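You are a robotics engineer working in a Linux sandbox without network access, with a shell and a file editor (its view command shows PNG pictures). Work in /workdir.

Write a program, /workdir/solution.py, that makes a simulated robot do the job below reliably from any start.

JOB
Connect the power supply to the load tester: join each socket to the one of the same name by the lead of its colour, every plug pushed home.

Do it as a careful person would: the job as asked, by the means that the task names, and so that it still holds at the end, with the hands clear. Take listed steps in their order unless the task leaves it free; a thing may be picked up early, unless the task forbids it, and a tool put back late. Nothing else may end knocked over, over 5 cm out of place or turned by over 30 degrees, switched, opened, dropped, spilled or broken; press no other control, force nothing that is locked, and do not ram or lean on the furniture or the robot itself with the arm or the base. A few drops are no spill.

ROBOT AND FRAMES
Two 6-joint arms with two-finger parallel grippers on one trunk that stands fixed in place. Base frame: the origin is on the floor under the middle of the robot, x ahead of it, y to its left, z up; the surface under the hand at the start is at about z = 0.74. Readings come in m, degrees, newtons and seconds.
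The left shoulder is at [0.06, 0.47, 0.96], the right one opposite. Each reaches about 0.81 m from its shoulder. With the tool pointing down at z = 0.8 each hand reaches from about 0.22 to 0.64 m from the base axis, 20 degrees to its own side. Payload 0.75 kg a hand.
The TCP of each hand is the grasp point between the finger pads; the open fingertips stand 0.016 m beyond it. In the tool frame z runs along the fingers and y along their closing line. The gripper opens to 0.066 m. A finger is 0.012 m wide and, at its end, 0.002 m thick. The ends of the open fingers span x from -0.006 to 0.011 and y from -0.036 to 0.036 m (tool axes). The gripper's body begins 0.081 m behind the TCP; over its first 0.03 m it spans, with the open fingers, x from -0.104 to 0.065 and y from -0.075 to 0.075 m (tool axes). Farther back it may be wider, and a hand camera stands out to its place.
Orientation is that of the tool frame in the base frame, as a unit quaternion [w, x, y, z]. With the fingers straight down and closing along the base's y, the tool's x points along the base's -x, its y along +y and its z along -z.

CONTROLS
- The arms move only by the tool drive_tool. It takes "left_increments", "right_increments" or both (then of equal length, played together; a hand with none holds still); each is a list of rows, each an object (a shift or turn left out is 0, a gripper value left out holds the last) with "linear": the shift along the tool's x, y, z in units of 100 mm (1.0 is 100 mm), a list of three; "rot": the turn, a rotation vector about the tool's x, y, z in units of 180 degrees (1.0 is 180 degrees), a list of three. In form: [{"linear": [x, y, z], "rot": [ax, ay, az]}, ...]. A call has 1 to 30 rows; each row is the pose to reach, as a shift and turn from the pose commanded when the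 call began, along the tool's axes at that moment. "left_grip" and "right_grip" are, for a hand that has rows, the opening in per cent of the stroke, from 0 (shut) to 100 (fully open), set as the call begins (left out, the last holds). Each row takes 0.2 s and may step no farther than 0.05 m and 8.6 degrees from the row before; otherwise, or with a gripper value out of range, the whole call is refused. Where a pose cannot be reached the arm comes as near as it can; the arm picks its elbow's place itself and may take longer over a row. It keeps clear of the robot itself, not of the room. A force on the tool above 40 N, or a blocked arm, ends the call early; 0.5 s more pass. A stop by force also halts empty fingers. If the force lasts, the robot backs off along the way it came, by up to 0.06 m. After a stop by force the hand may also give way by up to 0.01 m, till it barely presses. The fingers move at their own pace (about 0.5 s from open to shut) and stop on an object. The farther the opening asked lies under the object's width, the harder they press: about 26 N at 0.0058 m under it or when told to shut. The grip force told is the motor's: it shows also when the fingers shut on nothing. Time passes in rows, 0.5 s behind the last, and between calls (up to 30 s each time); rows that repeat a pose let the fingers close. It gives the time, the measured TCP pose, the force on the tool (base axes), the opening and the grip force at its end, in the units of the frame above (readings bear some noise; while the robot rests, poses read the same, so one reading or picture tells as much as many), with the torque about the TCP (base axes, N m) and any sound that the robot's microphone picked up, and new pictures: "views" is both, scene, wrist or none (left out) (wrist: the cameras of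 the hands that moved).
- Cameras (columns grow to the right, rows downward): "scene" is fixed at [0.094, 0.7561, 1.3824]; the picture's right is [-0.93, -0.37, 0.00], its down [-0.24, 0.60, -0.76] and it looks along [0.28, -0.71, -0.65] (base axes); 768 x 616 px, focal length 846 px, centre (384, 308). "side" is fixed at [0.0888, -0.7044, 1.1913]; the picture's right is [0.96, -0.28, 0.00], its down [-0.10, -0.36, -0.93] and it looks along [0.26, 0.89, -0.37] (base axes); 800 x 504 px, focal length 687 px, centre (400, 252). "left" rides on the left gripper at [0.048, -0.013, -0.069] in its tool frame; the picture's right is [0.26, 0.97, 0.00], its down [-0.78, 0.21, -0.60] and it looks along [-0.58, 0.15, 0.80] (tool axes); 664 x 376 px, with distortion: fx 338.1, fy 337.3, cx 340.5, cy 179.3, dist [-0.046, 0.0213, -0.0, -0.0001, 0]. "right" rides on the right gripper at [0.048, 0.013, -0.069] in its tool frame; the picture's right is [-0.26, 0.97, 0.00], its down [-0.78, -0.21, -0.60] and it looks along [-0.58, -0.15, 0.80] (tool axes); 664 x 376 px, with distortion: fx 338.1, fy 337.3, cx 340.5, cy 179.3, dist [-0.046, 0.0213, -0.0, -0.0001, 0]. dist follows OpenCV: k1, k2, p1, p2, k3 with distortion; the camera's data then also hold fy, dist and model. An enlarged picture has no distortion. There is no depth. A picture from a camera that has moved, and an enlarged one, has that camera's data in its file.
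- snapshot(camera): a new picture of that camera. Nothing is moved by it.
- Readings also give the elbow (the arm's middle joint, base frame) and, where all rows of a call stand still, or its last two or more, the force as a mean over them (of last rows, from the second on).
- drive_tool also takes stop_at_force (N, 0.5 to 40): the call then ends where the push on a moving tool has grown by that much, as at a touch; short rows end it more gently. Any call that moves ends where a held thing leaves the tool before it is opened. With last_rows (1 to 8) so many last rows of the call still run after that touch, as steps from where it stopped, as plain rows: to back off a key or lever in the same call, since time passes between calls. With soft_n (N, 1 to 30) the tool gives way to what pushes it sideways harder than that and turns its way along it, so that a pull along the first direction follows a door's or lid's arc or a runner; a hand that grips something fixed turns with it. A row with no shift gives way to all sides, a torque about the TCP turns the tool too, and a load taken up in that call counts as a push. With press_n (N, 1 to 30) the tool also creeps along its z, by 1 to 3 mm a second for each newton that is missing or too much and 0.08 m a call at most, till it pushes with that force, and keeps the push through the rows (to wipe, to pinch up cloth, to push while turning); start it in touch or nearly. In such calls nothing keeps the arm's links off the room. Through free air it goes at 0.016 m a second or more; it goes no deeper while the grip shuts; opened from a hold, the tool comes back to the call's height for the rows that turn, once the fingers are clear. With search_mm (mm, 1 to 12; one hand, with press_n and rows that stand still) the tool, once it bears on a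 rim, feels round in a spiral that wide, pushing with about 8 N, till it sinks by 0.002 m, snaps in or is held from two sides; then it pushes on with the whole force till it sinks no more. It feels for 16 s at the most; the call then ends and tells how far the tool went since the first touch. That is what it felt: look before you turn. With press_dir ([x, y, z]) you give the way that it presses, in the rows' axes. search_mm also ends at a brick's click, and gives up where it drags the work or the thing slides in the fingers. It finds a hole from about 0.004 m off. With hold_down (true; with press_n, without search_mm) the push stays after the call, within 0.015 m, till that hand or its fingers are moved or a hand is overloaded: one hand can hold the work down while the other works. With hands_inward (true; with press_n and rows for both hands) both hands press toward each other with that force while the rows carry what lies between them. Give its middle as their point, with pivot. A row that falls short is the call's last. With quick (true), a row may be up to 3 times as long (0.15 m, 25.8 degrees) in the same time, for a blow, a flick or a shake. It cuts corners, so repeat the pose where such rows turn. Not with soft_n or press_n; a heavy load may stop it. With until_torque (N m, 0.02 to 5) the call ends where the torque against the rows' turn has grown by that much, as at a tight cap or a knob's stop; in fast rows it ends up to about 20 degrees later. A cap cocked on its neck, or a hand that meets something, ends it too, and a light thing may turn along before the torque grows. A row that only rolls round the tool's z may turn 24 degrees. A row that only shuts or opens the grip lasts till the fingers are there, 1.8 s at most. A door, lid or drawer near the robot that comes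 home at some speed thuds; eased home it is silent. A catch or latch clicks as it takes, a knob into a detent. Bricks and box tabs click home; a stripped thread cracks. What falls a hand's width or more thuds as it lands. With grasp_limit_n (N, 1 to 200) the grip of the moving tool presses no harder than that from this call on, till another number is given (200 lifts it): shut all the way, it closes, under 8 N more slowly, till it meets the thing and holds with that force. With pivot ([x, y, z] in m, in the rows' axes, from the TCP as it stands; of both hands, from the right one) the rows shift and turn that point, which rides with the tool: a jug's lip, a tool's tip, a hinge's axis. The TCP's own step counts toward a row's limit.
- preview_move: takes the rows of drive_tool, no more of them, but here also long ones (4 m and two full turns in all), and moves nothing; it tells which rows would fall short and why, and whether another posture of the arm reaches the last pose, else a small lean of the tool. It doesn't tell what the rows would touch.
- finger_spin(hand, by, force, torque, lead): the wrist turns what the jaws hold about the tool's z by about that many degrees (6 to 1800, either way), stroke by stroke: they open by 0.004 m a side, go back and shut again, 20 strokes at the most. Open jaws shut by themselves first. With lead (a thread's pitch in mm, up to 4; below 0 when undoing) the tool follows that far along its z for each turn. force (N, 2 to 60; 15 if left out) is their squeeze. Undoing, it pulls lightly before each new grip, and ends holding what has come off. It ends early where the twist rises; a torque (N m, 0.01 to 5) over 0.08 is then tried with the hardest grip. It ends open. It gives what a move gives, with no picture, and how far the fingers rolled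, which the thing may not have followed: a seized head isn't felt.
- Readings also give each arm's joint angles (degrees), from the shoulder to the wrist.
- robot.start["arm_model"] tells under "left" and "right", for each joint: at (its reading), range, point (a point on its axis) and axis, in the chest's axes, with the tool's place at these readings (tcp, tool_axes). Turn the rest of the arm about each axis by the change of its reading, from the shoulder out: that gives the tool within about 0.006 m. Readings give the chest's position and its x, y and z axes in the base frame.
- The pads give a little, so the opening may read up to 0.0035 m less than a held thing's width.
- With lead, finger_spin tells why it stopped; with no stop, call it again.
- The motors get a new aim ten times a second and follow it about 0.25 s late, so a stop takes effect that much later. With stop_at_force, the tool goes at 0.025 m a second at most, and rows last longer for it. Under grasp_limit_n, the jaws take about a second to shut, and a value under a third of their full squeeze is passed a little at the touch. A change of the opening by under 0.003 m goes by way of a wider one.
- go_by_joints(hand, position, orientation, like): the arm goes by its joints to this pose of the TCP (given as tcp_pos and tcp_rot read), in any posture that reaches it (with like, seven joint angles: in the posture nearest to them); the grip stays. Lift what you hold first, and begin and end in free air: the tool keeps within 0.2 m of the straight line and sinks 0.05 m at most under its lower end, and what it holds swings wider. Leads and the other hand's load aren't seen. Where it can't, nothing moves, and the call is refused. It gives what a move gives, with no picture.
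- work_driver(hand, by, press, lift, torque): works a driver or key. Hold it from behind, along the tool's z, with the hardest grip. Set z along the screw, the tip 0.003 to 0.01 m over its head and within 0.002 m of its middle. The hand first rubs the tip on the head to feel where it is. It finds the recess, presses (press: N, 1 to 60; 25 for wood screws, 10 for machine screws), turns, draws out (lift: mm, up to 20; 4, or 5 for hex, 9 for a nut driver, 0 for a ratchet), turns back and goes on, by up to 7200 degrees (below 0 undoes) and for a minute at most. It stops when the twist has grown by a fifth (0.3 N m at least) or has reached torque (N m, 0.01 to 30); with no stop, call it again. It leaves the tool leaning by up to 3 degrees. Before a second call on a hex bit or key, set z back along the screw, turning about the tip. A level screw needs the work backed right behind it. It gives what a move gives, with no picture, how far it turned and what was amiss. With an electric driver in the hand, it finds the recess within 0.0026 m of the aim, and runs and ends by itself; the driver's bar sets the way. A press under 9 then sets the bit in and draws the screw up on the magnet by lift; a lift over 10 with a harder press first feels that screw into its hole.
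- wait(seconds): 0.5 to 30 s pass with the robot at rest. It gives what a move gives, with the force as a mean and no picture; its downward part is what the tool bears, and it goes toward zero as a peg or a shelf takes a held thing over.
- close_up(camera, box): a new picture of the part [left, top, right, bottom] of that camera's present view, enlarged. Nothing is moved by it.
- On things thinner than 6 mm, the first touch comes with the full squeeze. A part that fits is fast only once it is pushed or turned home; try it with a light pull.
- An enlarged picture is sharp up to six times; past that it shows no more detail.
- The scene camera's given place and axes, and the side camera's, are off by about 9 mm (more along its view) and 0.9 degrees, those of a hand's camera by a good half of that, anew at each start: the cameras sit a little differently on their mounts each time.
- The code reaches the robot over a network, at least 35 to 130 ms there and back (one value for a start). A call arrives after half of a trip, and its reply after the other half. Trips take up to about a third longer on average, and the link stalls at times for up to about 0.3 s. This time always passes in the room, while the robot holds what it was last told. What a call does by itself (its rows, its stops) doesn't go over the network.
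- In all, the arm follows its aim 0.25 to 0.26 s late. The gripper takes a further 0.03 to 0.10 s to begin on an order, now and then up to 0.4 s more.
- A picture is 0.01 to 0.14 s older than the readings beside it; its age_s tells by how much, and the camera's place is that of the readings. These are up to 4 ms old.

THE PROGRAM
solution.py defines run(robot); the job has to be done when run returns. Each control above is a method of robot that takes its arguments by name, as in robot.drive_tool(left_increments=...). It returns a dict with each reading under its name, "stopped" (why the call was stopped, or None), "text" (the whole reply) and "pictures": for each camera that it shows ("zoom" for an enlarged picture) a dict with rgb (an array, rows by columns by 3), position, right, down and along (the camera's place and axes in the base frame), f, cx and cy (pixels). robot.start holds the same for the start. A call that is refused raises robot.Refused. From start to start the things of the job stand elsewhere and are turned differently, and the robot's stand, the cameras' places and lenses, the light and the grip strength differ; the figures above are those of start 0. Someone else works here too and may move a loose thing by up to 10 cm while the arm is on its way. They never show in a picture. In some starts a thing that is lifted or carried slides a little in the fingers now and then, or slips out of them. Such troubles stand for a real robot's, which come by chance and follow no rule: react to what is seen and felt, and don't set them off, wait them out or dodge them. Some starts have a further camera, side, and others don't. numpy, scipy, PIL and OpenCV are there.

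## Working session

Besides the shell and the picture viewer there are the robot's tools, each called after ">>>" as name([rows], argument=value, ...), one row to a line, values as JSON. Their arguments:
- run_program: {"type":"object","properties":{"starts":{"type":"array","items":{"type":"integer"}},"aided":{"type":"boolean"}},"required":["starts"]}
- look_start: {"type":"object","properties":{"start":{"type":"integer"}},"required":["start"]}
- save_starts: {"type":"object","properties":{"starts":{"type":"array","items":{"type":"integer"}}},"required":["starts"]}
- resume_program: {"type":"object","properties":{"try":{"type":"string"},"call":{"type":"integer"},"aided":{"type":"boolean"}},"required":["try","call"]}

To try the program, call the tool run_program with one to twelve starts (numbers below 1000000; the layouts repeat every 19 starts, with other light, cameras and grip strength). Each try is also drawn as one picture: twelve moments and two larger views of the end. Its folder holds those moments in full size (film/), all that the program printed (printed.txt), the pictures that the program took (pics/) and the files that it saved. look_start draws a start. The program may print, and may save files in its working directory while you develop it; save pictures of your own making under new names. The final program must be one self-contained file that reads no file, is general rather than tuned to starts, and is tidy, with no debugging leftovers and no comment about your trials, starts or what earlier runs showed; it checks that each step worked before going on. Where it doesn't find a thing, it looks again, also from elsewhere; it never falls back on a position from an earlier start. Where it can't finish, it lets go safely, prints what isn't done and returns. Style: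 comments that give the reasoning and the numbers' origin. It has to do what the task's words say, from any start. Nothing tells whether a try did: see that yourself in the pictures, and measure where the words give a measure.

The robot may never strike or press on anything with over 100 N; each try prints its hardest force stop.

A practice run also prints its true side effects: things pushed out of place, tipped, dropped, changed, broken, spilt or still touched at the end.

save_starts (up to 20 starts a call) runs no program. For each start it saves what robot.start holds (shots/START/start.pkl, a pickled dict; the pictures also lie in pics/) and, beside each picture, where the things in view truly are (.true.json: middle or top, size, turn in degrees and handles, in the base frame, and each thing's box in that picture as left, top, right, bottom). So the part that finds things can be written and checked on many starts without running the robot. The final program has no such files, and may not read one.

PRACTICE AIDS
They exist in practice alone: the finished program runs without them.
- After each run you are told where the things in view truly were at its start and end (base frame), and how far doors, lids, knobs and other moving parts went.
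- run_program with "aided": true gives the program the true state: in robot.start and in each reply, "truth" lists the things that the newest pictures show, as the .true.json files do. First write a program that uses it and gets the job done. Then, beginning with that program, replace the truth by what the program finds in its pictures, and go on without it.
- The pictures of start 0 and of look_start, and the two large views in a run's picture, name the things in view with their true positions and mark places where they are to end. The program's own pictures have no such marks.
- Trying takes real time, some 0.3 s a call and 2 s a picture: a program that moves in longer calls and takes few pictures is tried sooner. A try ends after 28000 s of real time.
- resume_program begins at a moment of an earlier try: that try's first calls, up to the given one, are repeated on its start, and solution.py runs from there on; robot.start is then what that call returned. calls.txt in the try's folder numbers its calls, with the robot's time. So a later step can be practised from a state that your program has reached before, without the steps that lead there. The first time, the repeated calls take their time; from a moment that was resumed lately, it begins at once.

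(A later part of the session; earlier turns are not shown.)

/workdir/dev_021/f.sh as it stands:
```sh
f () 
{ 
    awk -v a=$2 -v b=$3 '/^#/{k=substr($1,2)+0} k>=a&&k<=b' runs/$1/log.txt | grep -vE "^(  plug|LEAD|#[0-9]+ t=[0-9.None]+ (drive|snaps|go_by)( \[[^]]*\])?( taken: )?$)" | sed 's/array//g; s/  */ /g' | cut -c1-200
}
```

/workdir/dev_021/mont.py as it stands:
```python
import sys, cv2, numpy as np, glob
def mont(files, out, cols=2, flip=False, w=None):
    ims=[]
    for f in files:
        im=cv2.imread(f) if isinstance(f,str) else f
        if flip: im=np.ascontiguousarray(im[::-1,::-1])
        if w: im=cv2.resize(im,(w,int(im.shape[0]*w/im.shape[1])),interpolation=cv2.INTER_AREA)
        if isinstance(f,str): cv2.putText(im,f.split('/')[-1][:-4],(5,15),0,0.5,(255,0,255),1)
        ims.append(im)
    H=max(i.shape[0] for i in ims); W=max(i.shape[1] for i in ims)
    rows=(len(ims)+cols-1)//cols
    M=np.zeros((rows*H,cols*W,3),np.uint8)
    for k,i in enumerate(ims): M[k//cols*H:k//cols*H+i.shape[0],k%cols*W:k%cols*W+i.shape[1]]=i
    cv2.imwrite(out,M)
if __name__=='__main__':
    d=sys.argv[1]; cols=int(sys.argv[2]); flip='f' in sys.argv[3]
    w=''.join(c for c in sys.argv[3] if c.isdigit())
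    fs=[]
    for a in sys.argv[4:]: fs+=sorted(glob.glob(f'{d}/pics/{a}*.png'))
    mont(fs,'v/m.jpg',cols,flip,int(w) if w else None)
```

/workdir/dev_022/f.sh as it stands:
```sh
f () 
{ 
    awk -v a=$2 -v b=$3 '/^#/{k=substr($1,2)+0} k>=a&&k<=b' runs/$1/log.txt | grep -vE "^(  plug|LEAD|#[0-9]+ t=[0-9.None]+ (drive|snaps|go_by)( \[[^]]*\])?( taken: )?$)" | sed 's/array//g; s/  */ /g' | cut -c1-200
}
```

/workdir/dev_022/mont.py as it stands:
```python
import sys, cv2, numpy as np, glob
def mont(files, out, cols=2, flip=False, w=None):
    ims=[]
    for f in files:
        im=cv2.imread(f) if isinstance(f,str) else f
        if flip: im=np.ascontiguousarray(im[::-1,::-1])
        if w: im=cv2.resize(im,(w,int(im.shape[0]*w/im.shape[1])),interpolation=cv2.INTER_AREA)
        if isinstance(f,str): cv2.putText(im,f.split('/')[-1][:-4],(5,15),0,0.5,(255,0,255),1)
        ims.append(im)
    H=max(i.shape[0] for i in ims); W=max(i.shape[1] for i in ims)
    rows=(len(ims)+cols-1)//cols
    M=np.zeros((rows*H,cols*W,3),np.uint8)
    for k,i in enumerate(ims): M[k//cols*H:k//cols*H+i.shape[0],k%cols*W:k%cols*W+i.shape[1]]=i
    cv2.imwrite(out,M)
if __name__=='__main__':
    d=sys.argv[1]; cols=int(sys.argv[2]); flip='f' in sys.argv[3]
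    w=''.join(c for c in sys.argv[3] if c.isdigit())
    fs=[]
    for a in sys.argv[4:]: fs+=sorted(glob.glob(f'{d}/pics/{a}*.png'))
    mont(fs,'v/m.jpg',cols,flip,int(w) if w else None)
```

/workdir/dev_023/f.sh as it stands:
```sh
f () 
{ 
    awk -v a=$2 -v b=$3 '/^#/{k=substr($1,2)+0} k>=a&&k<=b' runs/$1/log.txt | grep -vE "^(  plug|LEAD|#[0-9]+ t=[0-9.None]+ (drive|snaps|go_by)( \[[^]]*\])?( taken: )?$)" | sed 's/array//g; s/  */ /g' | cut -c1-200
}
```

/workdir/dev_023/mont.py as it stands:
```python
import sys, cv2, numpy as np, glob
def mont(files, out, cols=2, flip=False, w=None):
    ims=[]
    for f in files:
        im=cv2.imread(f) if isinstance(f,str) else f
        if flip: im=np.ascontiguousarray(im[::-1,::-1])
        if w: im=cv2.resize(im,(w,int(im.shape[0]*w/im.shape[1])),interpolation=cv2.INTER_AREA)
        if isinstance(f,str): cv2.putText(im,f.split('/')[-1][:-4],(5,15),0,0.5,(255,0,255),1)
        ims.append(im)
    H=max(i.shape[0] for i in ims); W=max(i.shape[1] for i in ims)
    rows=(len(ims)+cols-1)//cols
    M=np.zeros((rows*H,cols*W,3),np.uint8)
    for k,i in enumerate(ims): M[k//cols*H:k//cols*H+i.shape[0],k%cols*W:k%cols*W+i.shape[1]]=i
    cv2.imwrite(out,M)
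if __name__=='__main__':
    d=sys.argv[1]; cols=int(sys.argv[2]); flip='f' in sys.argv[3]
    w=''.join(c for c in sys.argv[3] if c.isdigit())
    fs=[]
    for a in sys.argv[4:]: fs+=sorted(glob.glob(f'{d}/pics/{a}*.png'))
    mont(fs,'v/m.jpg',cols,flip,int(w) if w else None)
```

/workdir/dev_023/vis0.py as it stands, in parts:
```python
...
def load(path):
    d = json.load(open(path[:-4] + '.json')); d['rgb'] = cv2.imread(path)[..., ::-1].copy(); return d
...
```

View /workdir/v/m.jpg

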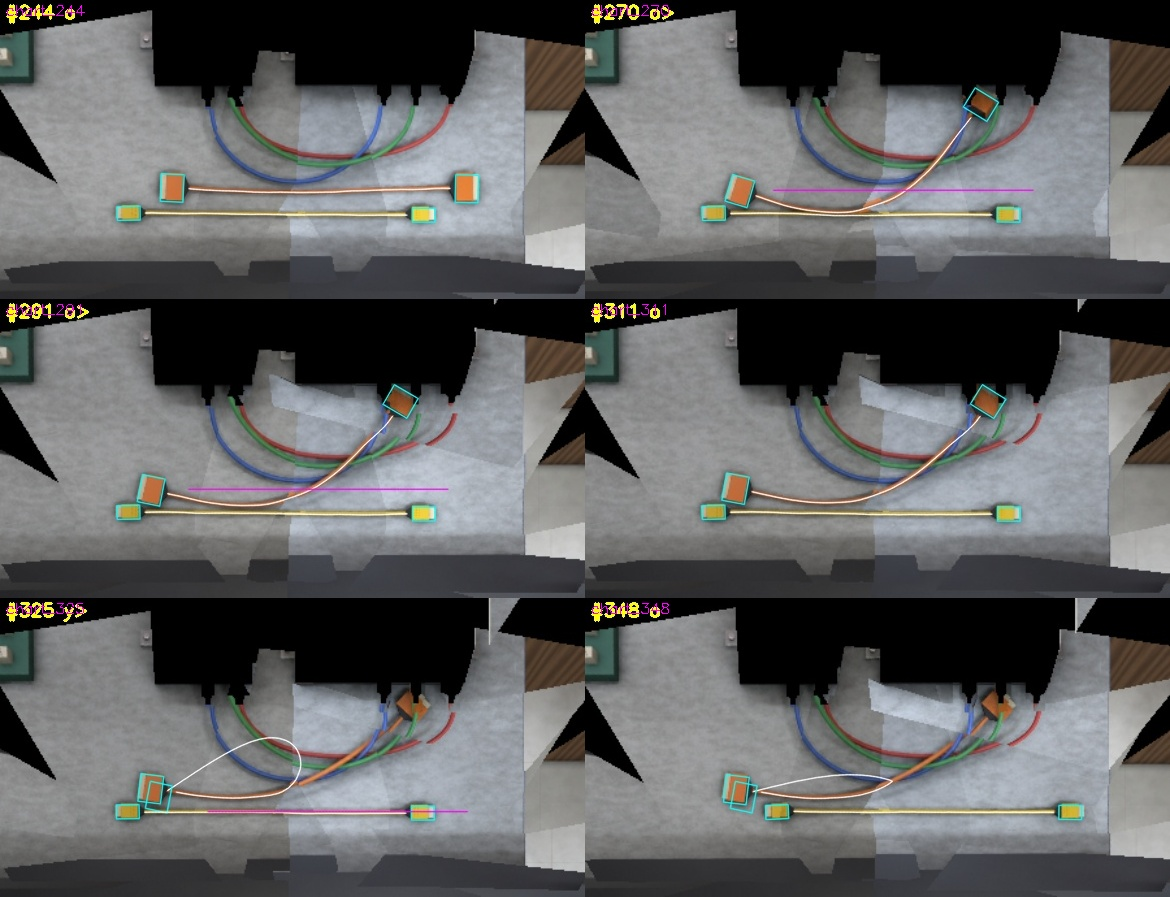

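View /workdir/runs/030_start1005/film.png

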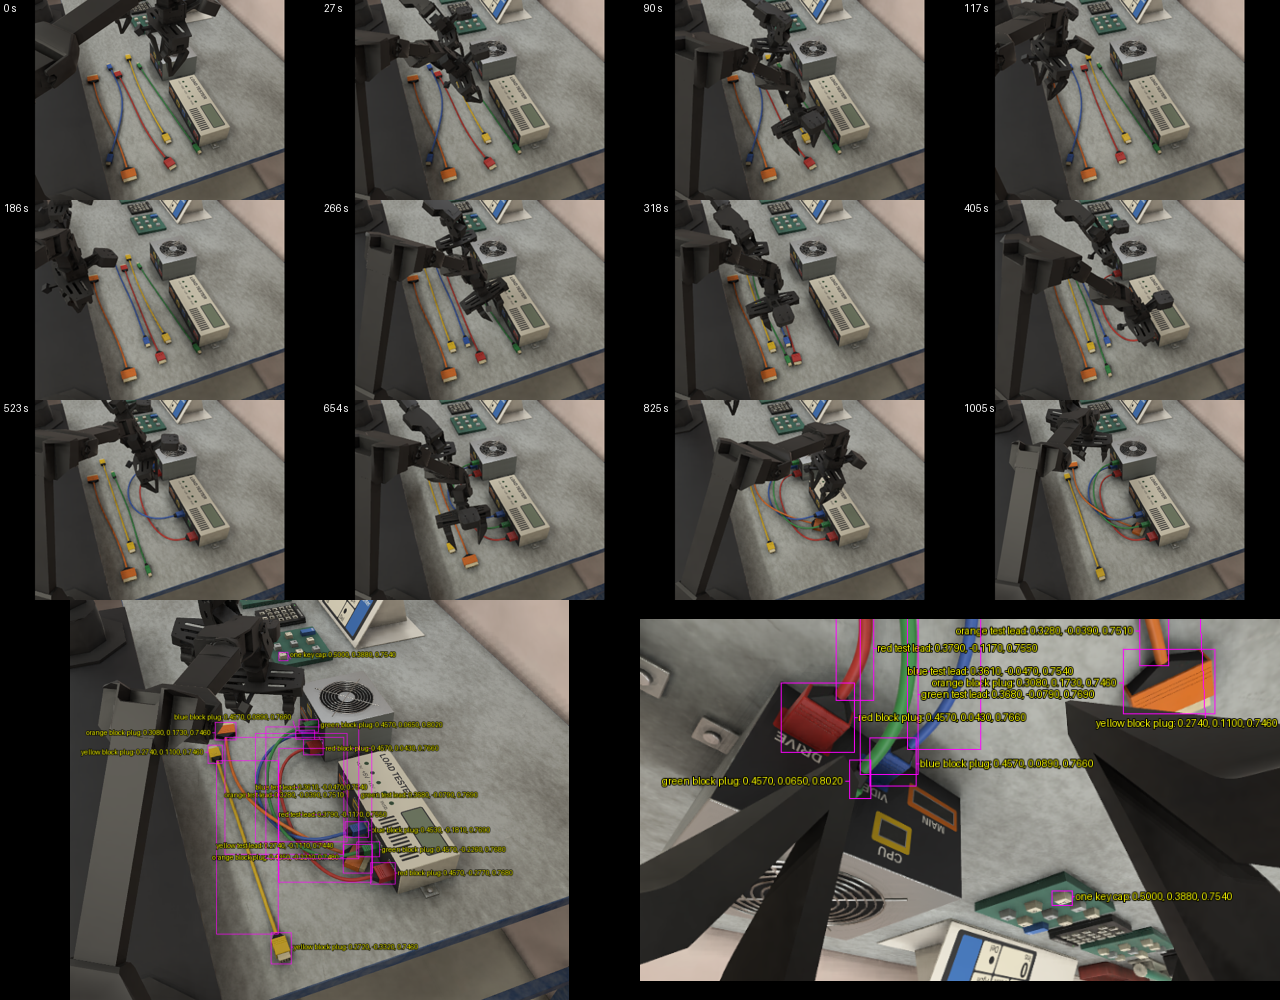

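```bash
cd /workdir; source dev/f.sh; grep -n "LEAD orange\|^PLAN\|^TAKE\|^SETBACK\|pop" runs/030_start1013/log.txt | sed 's/array//g; s/  */ /g' | cut -c1-190 | sed -n 19,75p; python3 - <<'E'
import sys; sys.path.insert(0,'/workdir/dev')
from mont import mont
import glob
d='/workdir/runs/030_start1013/'
mont([d+f'chart_{k:03d}.jpg' for k in (210,272,288,328,348,385,568,597)],'/workdir/v/m.jpg',2)
E
```

```text
478:SETBACK stopped in row 8 (left hand): the held thing left the tool; the commanded pose is now the measured one
509:LEAD orange [True, True] [252.9 165.2 746.2 87.1 -0.2 -0.8] [ 227.7 -277.3 750.8 -93.3 -9.5 -18.6]
512:PLAN g 0.57 g o y None
520:TAKE left 0.14 plug [2. 0. 2.] (24, 0, 0) right 0.00 plug [2. 0. 2.] (24, 0, 0)
613:LEAD orange [True, True] [252.9 165.4 746.5 87.1 -0.2 -0.9] [ 227.8 -277. 751.8 -93.4 -9.2 -19.3]
615:PLAN o 0.43 o y None
616:TAKE left 0.18 plug [2. 0. 2.] (18, 6, 0) right 0.00 plug [2. 0. 2.] (24, 0, 0)
634:SETBACK right hand out of reach, approached as far as the arm can
653:LEAD orange [True, True] [253. 165.2 746.1 87.1 -0.2 -0.6] [ 228.2 -277.3 750.4 -93.2 -9.1 -18.6]
655:PLAN o 0.91 o y None
656:TAKE left 0.39 plug [2. 0. 2.] (18, 6, 0) right 0.26 plug [2. 0. 2.] (18, 0, 0)
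674:SETBACK something holds the right hand back
691:LEAD orange [True, True] [253. 165.3 746.2 87. -0.2 -0.9] [ 228. -277.2 751.2 -93.4 -9.2 -18.7]
693:PLAN o> 1.91 o> o y [271. 115.6]
694:TAKE left 0.29 cable [36. 0. 6.5] (6, 12, 0) right 0.37 cable [36. 0. 6.5] (6, -18, 0)
730:LEAD orange [True, True] [275.2 117.1 746.3 86.9 -1.2 0.7] [ 272.4 -324.7 746.4 -89.8 -0.6 -0.8]
732:PLAN o 0.93 o y None
733:TAKE left 0.67 plug [2. 0. 2.] (24, 0, 0) right 0.00 plug [2. 0. 2.] (24, 0, 0)
762:SETBACK the right hand has no proper hold on the orange lead
819:LEAD orange [True, True] [261.4 163.3 746.2 82.5 0.8 -0.6] [254. 153.4 780.6 78.5 13.7 -7.2]
821:PLAN y> 3.88 y> o y [319. 175.6]
822:TAKE left 0.00 plug [2. 0. 2.] (24, 0, 0) right 0.00 plug [2. 0. 2.] (24, 0, 0)
867:LEAD orange [True, True] [257.8 170.6 746.3 90. 0.2 -1.3] [ 450. -198. 745.2 -34.9 5. -2.2]
868:PLAN o> 13.2 o> o y [271. 175.6]
869:TAKE left 0.29 cable [36. 0. 6.5] (6, 12, 0)
904:LEAD orange [True, True] [273.4 174.4 746.3 90.1 -0.6 -1. ] [ 448.9 -197.6 746.5 -34.6 1.4 0.8]
905:PLAN o> 13.41 o> o y [271. 175.6]
906:TAKE left 0.00 plug [2. 0. 2.] (24, 0, 0)
949:LEAD orange [True, True] [273.1 175.4 746.2 90.9 -0.3 -1.7] [ 445.4 -201.7 747.5 -32.6 0.4 0.6]
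950:PLAN o 13.42 o y None
951:TAKE left 0.00 plug [2. 0. 2.] (24, 0, 0) right 5.02 plug [2. 0. 2.] (24, 0, 0)
972:SETBACK something holds the right hand back
988:LEAD orange [True, True] [273.8 176.9 746.3 89.6 -1.3 0.5] [ 447.3 -197.2 746.4 -33.7 1. -0.4]
989:PLAN o 13.93 o y None
990:TAKE left 0.25 plug [2. 0. 2.] (24, 0, 0) right 5.28 plug [2. 0. 2.] (30, 0, 0)
1005:SETBACK the orange lead is not where it was
1024:LEAD orange [True, True] [273.8 177.2 746.3 89.8 -1.3 0.6] [ 444.2 -199.9 746.9 -32.6 -0.4 0. ]
1025:PLAN o> 14.05 o> o y [283. 115.6]
1026:TAKE left 0.15 cable [36. 0. 6.5] (6, 0, 0)
1061:LEAD orange [True, True] [285.1 116.5 746.7 98.4 0.4 -0. ] [ 449.2 -289. 746.8 -62.6 -1.3 0.2]
1062:PLAN o> 7.93 o> o y [283. 115.6]
1063:TAKE left 0.04 plug [2. 0. 2.] (12, 0, 0)
1101:LEAD orange [True, True] [284.7 116.7 746.7 100.1 -0.3 -0.1] [ 445.2 -291.4 747.5 -63.4 -1.6 -0.1]
1102:PLAN o> 8.28 o> o y [283. 115.6]
1103:TAKE left 0.07 plug [2. 0. 2.] (24, 6, 0)
1144:LEAD orange [True, True] [285.5 117.4 746.7 99.2 0.2 -0.2] [ 445.9 -291.3 746.3 -65.4 -0.9 -0.2]
1145:PLAN o> 8.78 o> o y [283. 115.6]
1146:TAKE left 0.07 plug [2. 0. 2.] (24, 6, 0)
1186:LEAD orange [True, True] [284.9 118.5 746.7 99.3 0.2 -0.1] [ 445.3 -291. 746.2 -65.9 -0.9 -0.4]
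1187:PLAN o> 9.28 o> o y [283. 115.6]
1188:TAKE left 0.07 plug [2. 0. 2.] (24, 6, 0)
1230:LEAD orange [True, True] [284.4 116.7 746.6 99.7 0.2 0.1] [ 445.9 -292.1 746.3 -65.2 -0.9 -0.2]
1231:PLAN o> 9.78 o> o y [283. 115.6]
1232:TAKE left 0.07 plug [2. 0. 2.] (24, 6, 0)
1272:LEAD orange [True, True] [284.1 117.1 746.7 99. 0.5 -0. ] [ 445.8 -291.4 746.3 -65.7 -0.9 -0.4]
1273:PLAN o> 10.27 o> o y [283. 115.6]
1274:TAKE left 0.06 plug [2. 0. 2.] (12, 0, 0)
```

View /workdir/v/m.jpg

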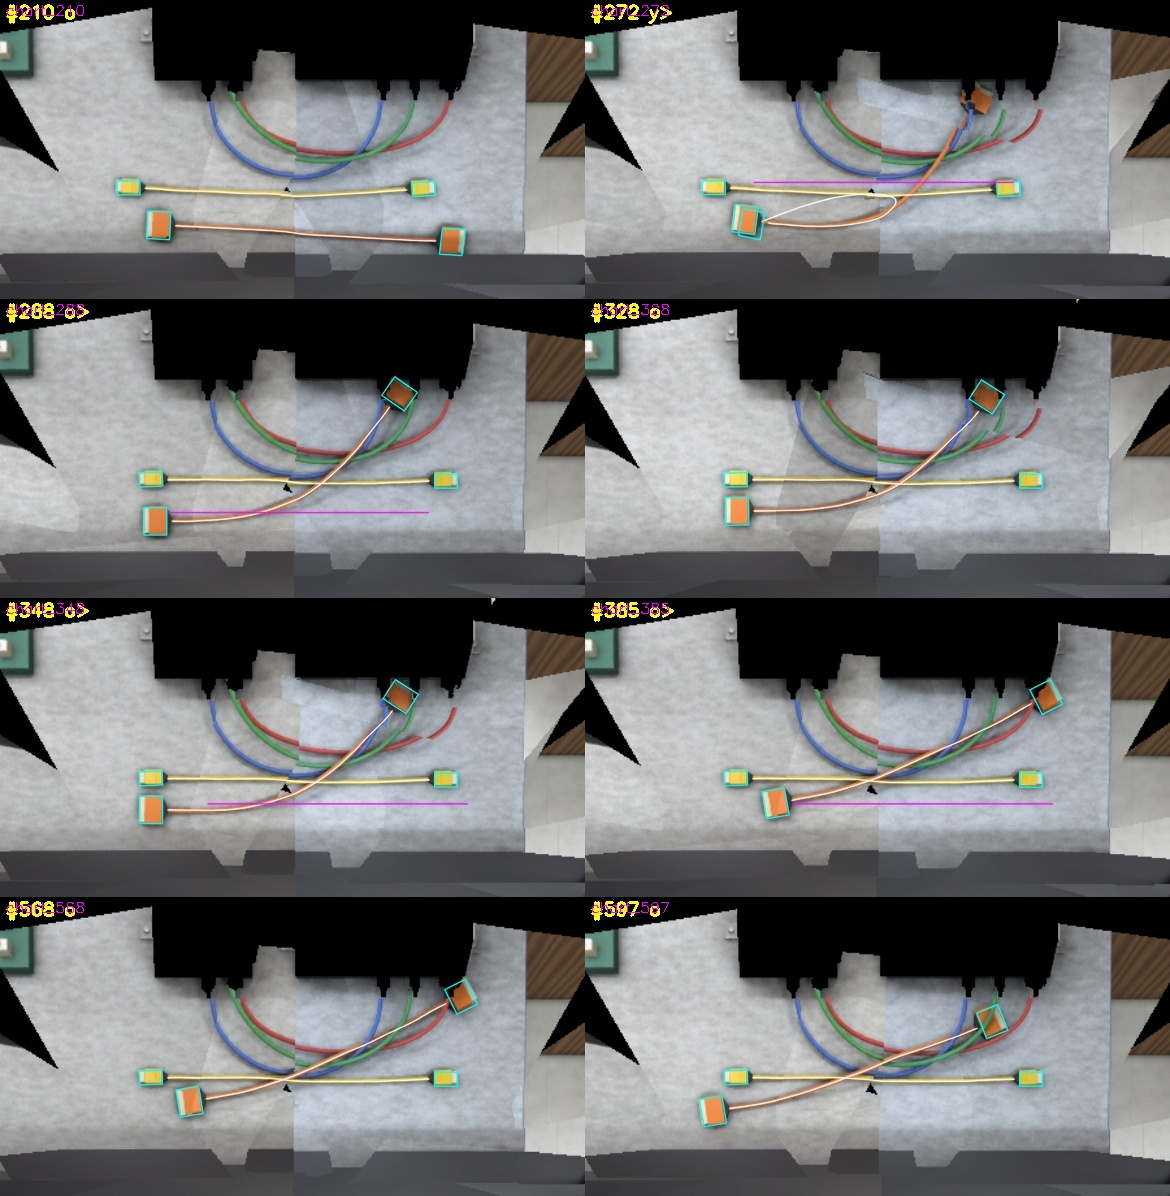

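```bash
cd /workdir; python3 - <<'E'
import glob,re,pickle,numpy as np
rows=[]
for f in sorted(glob.glob('runs/0[23]*/log.txt')):
    if int(f[5:8]) not in (20,21,26,30): continue
    C=pickle.load(open(f[:-7]+'calls.pkl','rb')); k=0; seen=set()
    for l in open(f):
        if l.startswith('#'): k=int(l[1:].split()[0])
        if l.startswith('LEAD'):
            col=l.split()[1]; fl=re.findall(r'True|False',l)
            for v,fo in zip(re.findall(r'\[([-\d. e]+)\]',l),fl):
                v=np.array(v.split(),float)
                if fo!='True' or v[2]>765 and abs(v[3])<3: continue
                key=(col,round(v[0]/15),round(v[1]/15))
                if key in seen: continue
                seen.add(key)
                T=[t for c in C[max(k-4,0):k+1] if isinstance(c[2],dict) for t in c[2].get('truth') or [] if t['name'].startswith(col) and 'plug' in t['name'] and np.hypot(t['centre'][0]*1e3-v[0],t['centre'][1]*1e3-v[1])<25]
                if T: rows.append((f[5:-8],k,col,v,T[-1]))
print(len(rows), 'near deck', sum(r[3][0]<257 for r in rows))
for f,k,col,v,t in sorted(rows,key=lambda r:r[3][0]):
    tilt=np.hypot(v[4],v[5]); h=(t['foot_top_z'][1]-t['foot_top_z'][0])*1e3
    if tilt>7 or h>19: print(f,k,col,v[[0,1,2,4,5]],'true z',t['centre'][2],'height',round(h))
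E
```

```text
695 near deck 66
026_start1005 21 blue [ 201.1 -258.9  739.    -4.3   11. ] true z 0.747 height 17
021_start29 21 orange [218.1 189.6 750.1   5.2  10.5] true z 0.746 height 13
030_start1026 20 orange [ 223.4 -119.   749.4   -9.   -14.9] true z 0.746 height 13
026_start1013 38 orange [ 228.  -277.2  751.1   -8.8  -18.7] true z 0.746 height 13
030_start1013 21 orange [ 228.7 -277.3  750.1   -9.   -18.6] true z 0.746 height 13
030_start1031 58 orange [ 229.  -143.2  739.7   -7.3    2. ] true z 0.746 height 13
020_start22 21 orange [231.5 189.3 754.9  -1.7  17. ] true z 0.746 height 13
030_start1010 56 orange [234.  191.2 744.5  -5.   -9.8] true z 0.746 height 13
030_start1013 272 orange [254.  153.4 780.6  13.7  -7.2] true z 0.746 height 13
026_start51 75 green [262.7 201.1 747.6   7.   -9.8] true z 0.749 height 20
030_start1010 438 blue [ 2.631e+02 -1.360e+02  7.471e+02  6.000e-01  5.000e-01] true z 0.75 height 19
021_start29 21 blue [266.1 332.1 743.3  -7.9  -6.8] true z 0.746 height 13
026_start1011 21 orange [266.8 317.5 745.  -10.4   7.4] true z 0.746 height 13
030_start1031 301 green [271.  205.7 777.7  13.9 -14.5] true z 0.746 height 13
021_start29 166 orange [273.  307.1 751.9  -9.2 -11.7] true z 0.746 height 13
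030_start1020 367 orange [ 2.776e+02 -1.875e+02  7.470e+02 -4.000e-01  5.000e-01] true z 0.75 height 22
026_start1026 129 blue [ 286.8 -188.5  737.8  -10.3    4.1] true z 0.746 height 13
030_start1005 325 orange [292.4 161.9 780.2  12.4  -6.9] true z 0.746 height 13
030_start1031 236 green [292.4 267.  748.7   1.6 -11.2] true z 0.746 height 13
030_start1031 93 green [ 2.927e+02  2.674e+02  7.487e+02  6.000e-01 -1.230e+01] true z 0.746 height 13
030_start1010 72 red [ 2.990e+02 -2.325e+02  7.463e+02  0.000e+00  1.000e-01] true z 0.748 height 19
030_start1010 91 red [ 2.993e+02 -2.321e+02  7.464e+02  1.000e-01 -4.000e-01] true z 0.748 height 19
030_start1020 342 blue [ 307.4 -211.   750.7   -3.7  -13.8] true z 0.756 height 18
020_start17 21 red [311.  108.2 755.8  -3.   18.1] true z 0.746 height 13
030_start1005 21 red [311.1 109.9 754.8  -3.5  22.1] true z 0.746 height 13
026_start1005 21 red [311.4 110.3 754.3  -3.3  23.2] true z 0.746 height 13
030_start1020 323 blue [ 3.141e+02 -1.849e+02  7.480e+02  6.000e-01 -1.460e+01] true z 0.75 height 19
020_start16 70 blue [314.6 -32.1 741.6  -9.3  17.4] true z 0.746 height 13
030_start1013 712 blue [ 318.4 -241.5  746.7   -0.9   12.3] true z 0.749 height 20
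026_start1011 57 green [ 3.204e+02 -1.743e+02  7.457e+02 -2.000e-01  1.500e+00] true z 0.748 height 19
026_start1011 155 green [ 3.231e+02 -1.723e+02  7.455e+02  2.000e-01  2.200e+00] true z 0.748 height 19
020_start16 227 orange [328.8  13.1 752.5  -6.6  -6.3] true z 0.746 height 13
020_start15 21 red [ 3.297e+02  2.935e+02  7.477e+02 -7.000e-01 -3.000e-01] true z 0.752 height 20
030_start1020 59 blue [3.305e+02 2.291e+02 7.466e+02 1.000e+00 4.000e-01] true z 0.749 height 21
026_start51 55 blue [3.327e+02 2.334e+02 7.467e+02 6.000e-01 7.000e-01] true z 0.749 height 21
026_start1039 55 blue [3.329e+02 2.267e+02 7.472e+02 9.000e-01 7.000e-01] true z 0.749 height 21
026_start1041 21 red [ 3.331e+02  2.941e+02  7.460e+02 -1.900e+00  4.000e-01] true z 0.752 height 20
020_start14 75 green [334.4 242.4 747.5   8.8  -6.3] true z 0.746 height 13
021_start26 59 green [341.3 337.1 745.9   5.  -19.5] true z 0.746 height 13
030_start1010 500 blue [ 3.812e+02 -1.721e+02  7.473e+02  1.070e+01 -2.000e-01] true z 0.749 height 22
030_start1010 470 blue [ 3.884e+02 -1.626e+02  7.481e+02  9.200e+00 -5.000e-01] true z 0.749 height 21
026_start1011 202 blue [393.2 270.  747.    1.3   0. ] true z 0.748 height 19
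030_start1013 662 green [ 413.6 -232.7  744.4   -2.8   21.4] true z 0.748 height 16
030_start1013 644 blue [ 414.3 -209.3  748.1  -18.4   -5.9] true z 0.75 height 24
030_start1005 270 orange [ 435.  -196.5  751.6    8.5   -1.1] true z 0.749 height 20
030_start1005 291 orange [ 4.382e+02 -2.036e+02  7.453e+02  2.400e+00  7.000e-01] true z 0.748 height 19
026_start1013 21 red [ 4.387e+02 -1.771e+02  7.535e+02  5.000e-01  7.000e+00] true z 0.746 height 13
030_start1010 306 yellow [ 4.426e+02 -1.073e+02  7.467e+02  1.000e+00  3.000e-01] true z 0.748 height 19
021_start26 21 red [445.3 283.8 754.   -4.   11.2] true z 0.751 height 19
030_start1013 288 orange [ 450.  -198.   745.2    5.    -2.2] true z 0.748 height 19
026_start1026 38 yellow [457.3 236.1 756.4   1.9  -8.3] true z 0.746 height 13
030_start1026 37 yellow [458.5 236.1 755.5   1.6  -8.6] true z 0.746 height 13
```

```bash
cd /workdir; for s in 1010 1013 1020 1026 1031; do grep "^GAPS\|^RESEAT" runs/030_start$s/log.txt | tail -2; done; grep "inspect ('green', 1)" runs/030_start1020/log.txt runs/030_start1013/log.txt | tail -20 | cut -c1-130; python3 - <<'E'
import pickle
for run in ('030_start1020','030_start1013','026_start1020','026_start51'):
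    C=pickle.load(open(f'runs/{run}/calls.pkl','rb')); last=None
    for k,c in enumerate(C):
        if isinstance(c[2],dict):
            for t in c[2].get('truth') or []:
                if t['name']=='green block plug' and t['centre'][0]>0.45 and 0.76<t['centre'][2]<0.775:
                    s=(t['centre'],t['yaw'],t['tilt'])
                    if s!=last: print(run,k,s)
                    last=s
E
```

```text
GAPS {'b0': 0.4, 'o0': 0.2} set()
GAPS {'b0': 0.4, 'b1': 0.1, 'g0': 0.6, 'g1': 1.0, 'o0': 0.3, 'o1': 0.5, 'r0': 0.6, 'r1': 1.3, 'y0': 0.4, 'y1': 0.4} set()
RESEAT ('red', 1) 2.2 0.0016326530612244896
GAPS {'b0': 0.2, 'b1': 0.0, 'g0': 1.2, 'g1': 0.9, 'o0': 0.2, 'o1': 0.4, 'r0': 0.4, 'r1': 1.2, 'y0': 0.0, 'y1': 0.1} set()
GAPS {'b0': 0.4, 'o0': 0.6} set()
GAPS {'b0': 0.3, 'b1': 0.7, 'g0': 0.2, 'g1': 1.1, 'o0': 0.7, 'o1': 0.1, 'r0': 1.1, 'r1': 1.0, 'y0': 0.4, 'y1': 0.2} set()
GAPS {'b0': 0.1, 'o0': 0.1} set()
GAPS {'b0': 0.1, 'b1': 0.1, 'g0': 0.1, 'g1': 0.8, 'o0': 0.1, 'o1': 0.1, 'r0': 0.3, 'r1': 0.7, 'y0': 0.1, 'y1': 0.1} set()
GAPS {'b0': 0.1, 'b1': 0.1, 'g0': 0.1, 'g1': 0.2, 'o0': 0.2, 'o1': 0.2, 'r0': 0.3, 'y0': 0.3, 'y1': 0.2} {('red', 1)}
GAPS {'b0': 0.1, 'b1': 0.1, 'g0': 0.1, 'g1': 0.1, 'o0': 0.1, 'o1': 0.3, 'r0': 0.4, 'r1': 0.7, 'y0': 0.3, 'y1': 0.1} set()
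runs/030_start1020/log.txt:inspect ('green', 1) 62 78 1.0 [-0.7  0.1  0.1  0.2  0.1 -1.1]
runs/030_start1020/log.txt:inspect ('green', 1) 60 62 1.0 [-1.1 -0.3  0.1  0.1  0.2  0.6]
runs/030_start1020/log.txt:inspect ('green', 1) 53 62 1.0 [-0.8 -0.4  0.2  0.   0.2  0.3]
runs/030_start1020/log.txt:inspect ('green', 1) 61 78 1.0 [-0.8  0.1  0.1  0.2  0.1 -1.5]
runs/030_start1020/log.txt:inspect ('green', 1) 62 78 1.0 [-1.7  0.6  0.1  0.2  0.  -3.3]
runs/030_start1020/log.txt:inspect ('green', 1) 62 63 1.0 [-2.1  0.6  0.2  0.1  0.1 -2.3]
runs/030_start1013/log.txt:inspect ('green', 1) 11 98 0.0 [-10.1  -0.3  -0.    0.   -0.    0.2]
runs/030_start1013/log.txt:inspect ('green', 1) 4 85 0.0 [-6.1  1.7 -0.1 -0.  -0.  -3.6]
runs/030_start1013/log.txt:inspect ('green', 1) 3 84 0.0 [ -3.3   4.8  -0.1   0.   -0.  -11.2]
runs/030_start1013/log.txt:inspect ('green', 1) 11 96 0.0 [-10.   -0.6  -0.    0.   -0.    1. ]
runs/030_start1013/log.txt:inspect ('green', 1) 60 81 1.0 [-1.7  2.6  0.1  0.2  0.1 -6.4]
runs/030_start1013/log.txt:inspect ('green', 1) 61 65 1.0 [-1.7  2.6  0.1  0.2  0.1 -7.5]
runs/030_start1013/log.txt:inspect ('green', 1) 63 82 1.0 [-1.8  2.6  0.1  0.3  0.1 -6.5]
runs/030_start1013/log.txt:inspect ('green', 1) 62 66 1.0 [-1.7  2.6  0.2  0.1  0.  -8.1]
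030_start1020 226 ([0.451, -0.177, 0.768], 94.0, 90)
030_start1020 227 ([0.453, -0.177, 0.768], 89.0, 90)
030_start1020 228 ([0.457, -0.177, 0.768], 86.0, 90)
030_start1020 229 ([0.457, -0.177, 0.768], 100.0, 90)
030_start1020 230 ([0.457, -0.177, 0.768], 72.0, 90)
030_start1020 231 ([0.457, -0.177, 0.768], 60.0, 90)
030_start1020 263 ([0.457, -0.177, 0.768], 62.0, 90)
030_start1020 268 ([0.457, -0.177, 0.768], 63.0, 90)
030_start1020 269 ([0.457, -0.177, 0.768], 64.0, 90)
030_start1020 270 ([0.457, -0.177, 0.768], 65.0, 90)
030_start1020 284 ([0.457, -0.177, 0.768], 66.0, 90)
030_start1020 285 ([0.457, -0.177, 0.768], 67.0, 90)
030_start1020 297 ([0.457, -0.177, 0.768], 59.0, 90)
030_start1020 298 ([0.457, -0.177, 0.768], 32.0, 90)
030_start1020 299 ([0.457, -0.177, 0.768], 24.0, 90)
030_start1020 300 ([0.457, -0.177, 0.768], 20.0, 91)
030_start1020 301 ([0.457, -0.177, 0.767], 5.0, 93)
030_start1020 305 ([0.457, -0.177, 0.769], -179.0, 88)
030_start1020 306 ([0.456, -0.177, 0.77], 178.0, 83)
030_start1020 307 ([0.456, -0.177, 0.77], 178.0, 84)
030_start1020 308 ([0.455, -0.177, 0.77], 177.0, 84)
030_start1020 310 ([0.455, -0.177, 0.77], 176.0, 85)
030_start1020 311 ([0.455, -0.177, 0.769], 175.0, 86)
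030_start1020 313 ([0.455, -0.177, 0.769], 174.0, 87)
030_start1020 356 ([0.455, -0.177, 0.769], 173.0, 87)
030_start1020 378 ([0.455, -0.176, 0.769], 173.0, 88)
030_start1020 380 ([0.455, -0.176, 0.769], 172.0, 88)
030_start1020 397 ([0.455, -0.176, 0.769], 170.0, 88)
030_start1020 404 ([0.455, -0.176, 0.769], 169.0, 88)
030_start1020 414 ([0.455, -0.176, 0.768], 169.0, 88)
030_start1020 416 ([0.455, -0.176, 0.768], 169.0, 89)
030_start1020 417 ([0.455, -0.176, 0.768], 168.0, 89)
030_start1013 200 ([0.452, -0.227, 0.768], -90.0, 90)
030_start1013 201 ([0.455, -0.227, 0.768], -89.0, 89)
030_start1013 202 ([0.457, -0.227, 0.768], -89.0, 89)
030_start1013 203 ([0.457, -0.227, 0.768], -90.0, 89)
030_start1013 204 ([0.457, -0.227, 0.768], -90.0, 90)
030_start1013 330 ([0.457, -0.227, 0.767], -90.0, 94)
030_start1013 331 ([0.456, -0.225, 0.766], -97.0, 96)
030_start1013 332 ([0.456, -0.225, 0.766], -97.0, 97)
030_start1013 333 ([0.456, -0.225, 0.766], -96.0, 98)
030_start1013 334 ([0.456, -0.225, 0.763], -96.0, 106)
030_start1013 336 ([0.456, -0.225, 0.763], -96.0, 107)
030_start1013 337 ([0.455, -0.225, 0.765], -96.0, 99)
030_start1013 355 ([0.455, -0.225, 0.765], -96.0, 98)
030_start1013 358 ([0.454, -0.225, 0.765], -96.0, 98)
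030_start1013 359 ([0.454, -0.225, 0.765], -96.0, 97)
030_start1013 362 ([0.454, -0.225, 0.766], -96.0, 97)
030_start1013 419 ([0.454, -0.225, 0.766], -96.0, 96)
030_start1013 520 ([0.454, -0.225, 0.766], -96.0, 95)
030_start1013 607 ([0.454, -0.225, 0.768], -96.0, 90)
030_start1013 609 ([0.458, -0.059, 0.774], -31.0, 17)
030_start1013 683 ([0.452, -0.227, 0.769], -90.0, 88)
030_start1013 684 ([0.455, -0.227, 0.769], -90.0, 88)
030_start1013 685 ([0.457, -0.227, 0.768], -90.0, 88)
030_start1013 687 ([0.457, -0.227, 0.769], -91.0, 88)
030_start1013 688 ([0.457, -0.226, 0.768], -93.0, 90)
030_start1013 689 ([0.456, -0.226, 0.768], -94.0, 89)
030_start1013 699 ([0.456, -0.226, 0.768], -95.0, 89)
030_start1013 704 ([0.456, -0.225, 0.768], -97.0, 90)
030_start1013 724 ([0.456, -0.225, 0.768], -97.0, 91)
030_start1013 725 ([0.456, -0.225, 0.768], -97.0, 90)
026_start1020 226 ([0.451, -0.177, 0.768], 114.0, 90)
026_start1020 227 ([0.453, -0.177, 0.768], 120.0, 90)
026_start1020 228 ([0.457, -0.177, 0.768], 111.0, 90)
026_start1020 229 ([0.457, -0.177, 0.768], 125.0, 90)
026_start1020 230 ([0.457, -0.177, 0.768], 111.0, 90)
026_start1020 231 ([0.457, -0.177, 0.768], 96.0, 90)
026_start1020 267 ([0.457, -0.177, 0.768], 94.0, 90)
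026_start1020 269 ([0.457, -0.177, 0.768], 93.0, 90)
026_start1020 272 ([0.457, -0.177, 0.768], 92.0, 90)
026_start1020 274 ([0.457, -0.177, 0.768], 91.0, 90)
026_start1020 275 ([0.457, -0.177, 0.768], 90.0, 90)
026_start1020 280 ([0.457, -0.177, 0.768], 89.0, 90)
026_start1020 282 ([0.457, -0.177, 0.768], 88.0, 90)
026_start1020 284 ([0.457, -0.177, 0.768], 87.0, 90)
026_start1020 285 ([0.457, -0.177, 0.768], 86.0, 90)
026_start1020 290 ([0.457, -0.177, 0.768], 85.0, 90)
026_start1020 314 ([0.457, -0.177, 0.768], 84.0, 90)
026_start1020 319 ([0.457, -0.177, 0.768], 83.0, 90)
026_start1020 323 ([0.457, -0.177, 0.768], 82.0, 90)
026_start51 216 ([0.452, -0.177, 0.768], 120.0, 90)
026_start51 217 ([0.454, -0.177, 0.768], -175.0, 90)
026_start51 218 ([0.457, -0.177, 0.768], -61.0, 90)
026_start51 219 ([0.457, -0.177, 0.768], -105.0, 90)
026_start51 220 ([0.457, -0.177, 0.768], 118.0, 90)
026_start51 221 ([0.457, -0.177, 0.768], 66.0, 90)
026_start51 254 ([0.457, -0.177, 0.768], 65.0, 90)
026_start51 301 ([0.457, -0.177, 0.768], 66.0, 90)
```

```bash
cd /workdir; ls dev; wc -l dev/p*.py; cat dev/final.sh; cat dev/build.sh; cat dev/ed.py
```

```text
base.py
build.sh
cab.py
ch.py
cl.py
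dist.py
e1.py
e10.py
e11.py
e12.py
e13.py
e2.py
e20.py
e21.py
e3.py
e4.py
e5.py
e6.py
e7.py
e8.py
e9.py
ed.py
f.sh
final.sh
holds.py
jump.py
lib.py
lint.py
mont.py
old_p2.py
old_p4.py
old_p5.py
old_p6.py
old_panelfit.py
p1.py
p2.py
p3.py
p4.py
p5.py
p6.py
p7.py
p8.py
pic.py
picsonly.py
rec.py
replay.py
resume.sh
rp.py
same.py
starts.json
sumy.py
t1.py
t10.py
t11.py
t12.py
t13.py
t14.py
t15.py
t16.py
t17.py
t18.py
t2.py
t20.py
t21.py
t22.py
t23.py
t24.py
t25.py
t26.py
t27.py
t28.py
t29.py
t3.py
t30.py
t31.py
t32.py
t33.py
t34.py
t35.py
t36.py
t37.py
t38.py
t39.py
t4.py
t40.py
t41.py
t42.py
t43.py
t44.py
t45.py
t5.py
t6.py
t7.py
t8.py
t9.py
tr.py
vis0.py
   164 dev/p1.py
   385 dev/p2.py
    75 dev/p3.py
   395 dev/p4.py
   195 dev/p5.py
   365 dev/p6.py
   442 dev/p7.py
   250 dev/p8.py
     8 dev/pic.py
    28 dev/picsonly.py
  2307 total
#!/bin/bash
# final.sh: the parts without their development lines
cd /workdir; cat dev/p[0-9]*.py | grep -v '# dev$' > ${1:-solution.py}; python3 -m py_compile ${1:-solution.py} && wc -l ${1:-solution.py}
#!/bin/bash
# build.sh [experiment]: the parts, an experiment's run() if given, and the recorder
cd /workdir; cat dev/p[0-9]*.py ${1:+dev/$1.py} dev/rec.py > solution.py; python3 -m py_compile solution.py && wc -l solution.py
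def sub(f, a, b, n=1):
    s = open(f).read(); assert s.count(a) >= 1, (f, a); assert n != 1 or s.count(a) == 1, (f, a, s.count(a))
    open(f, 'w').write(s.replace(a, b))
def span(f, first, last, new):
    """replace from `first` up to (not including) `last` (None: the end)"""
    s = open(f).read(); assert s.count(first) == 1, (f, first, s.count(first)); i = s.index(first)
    j = len(s) if last is None else s.index(last, i + len(first))
    open(f, 'w').write(s[:i] + new + s[j:])
```

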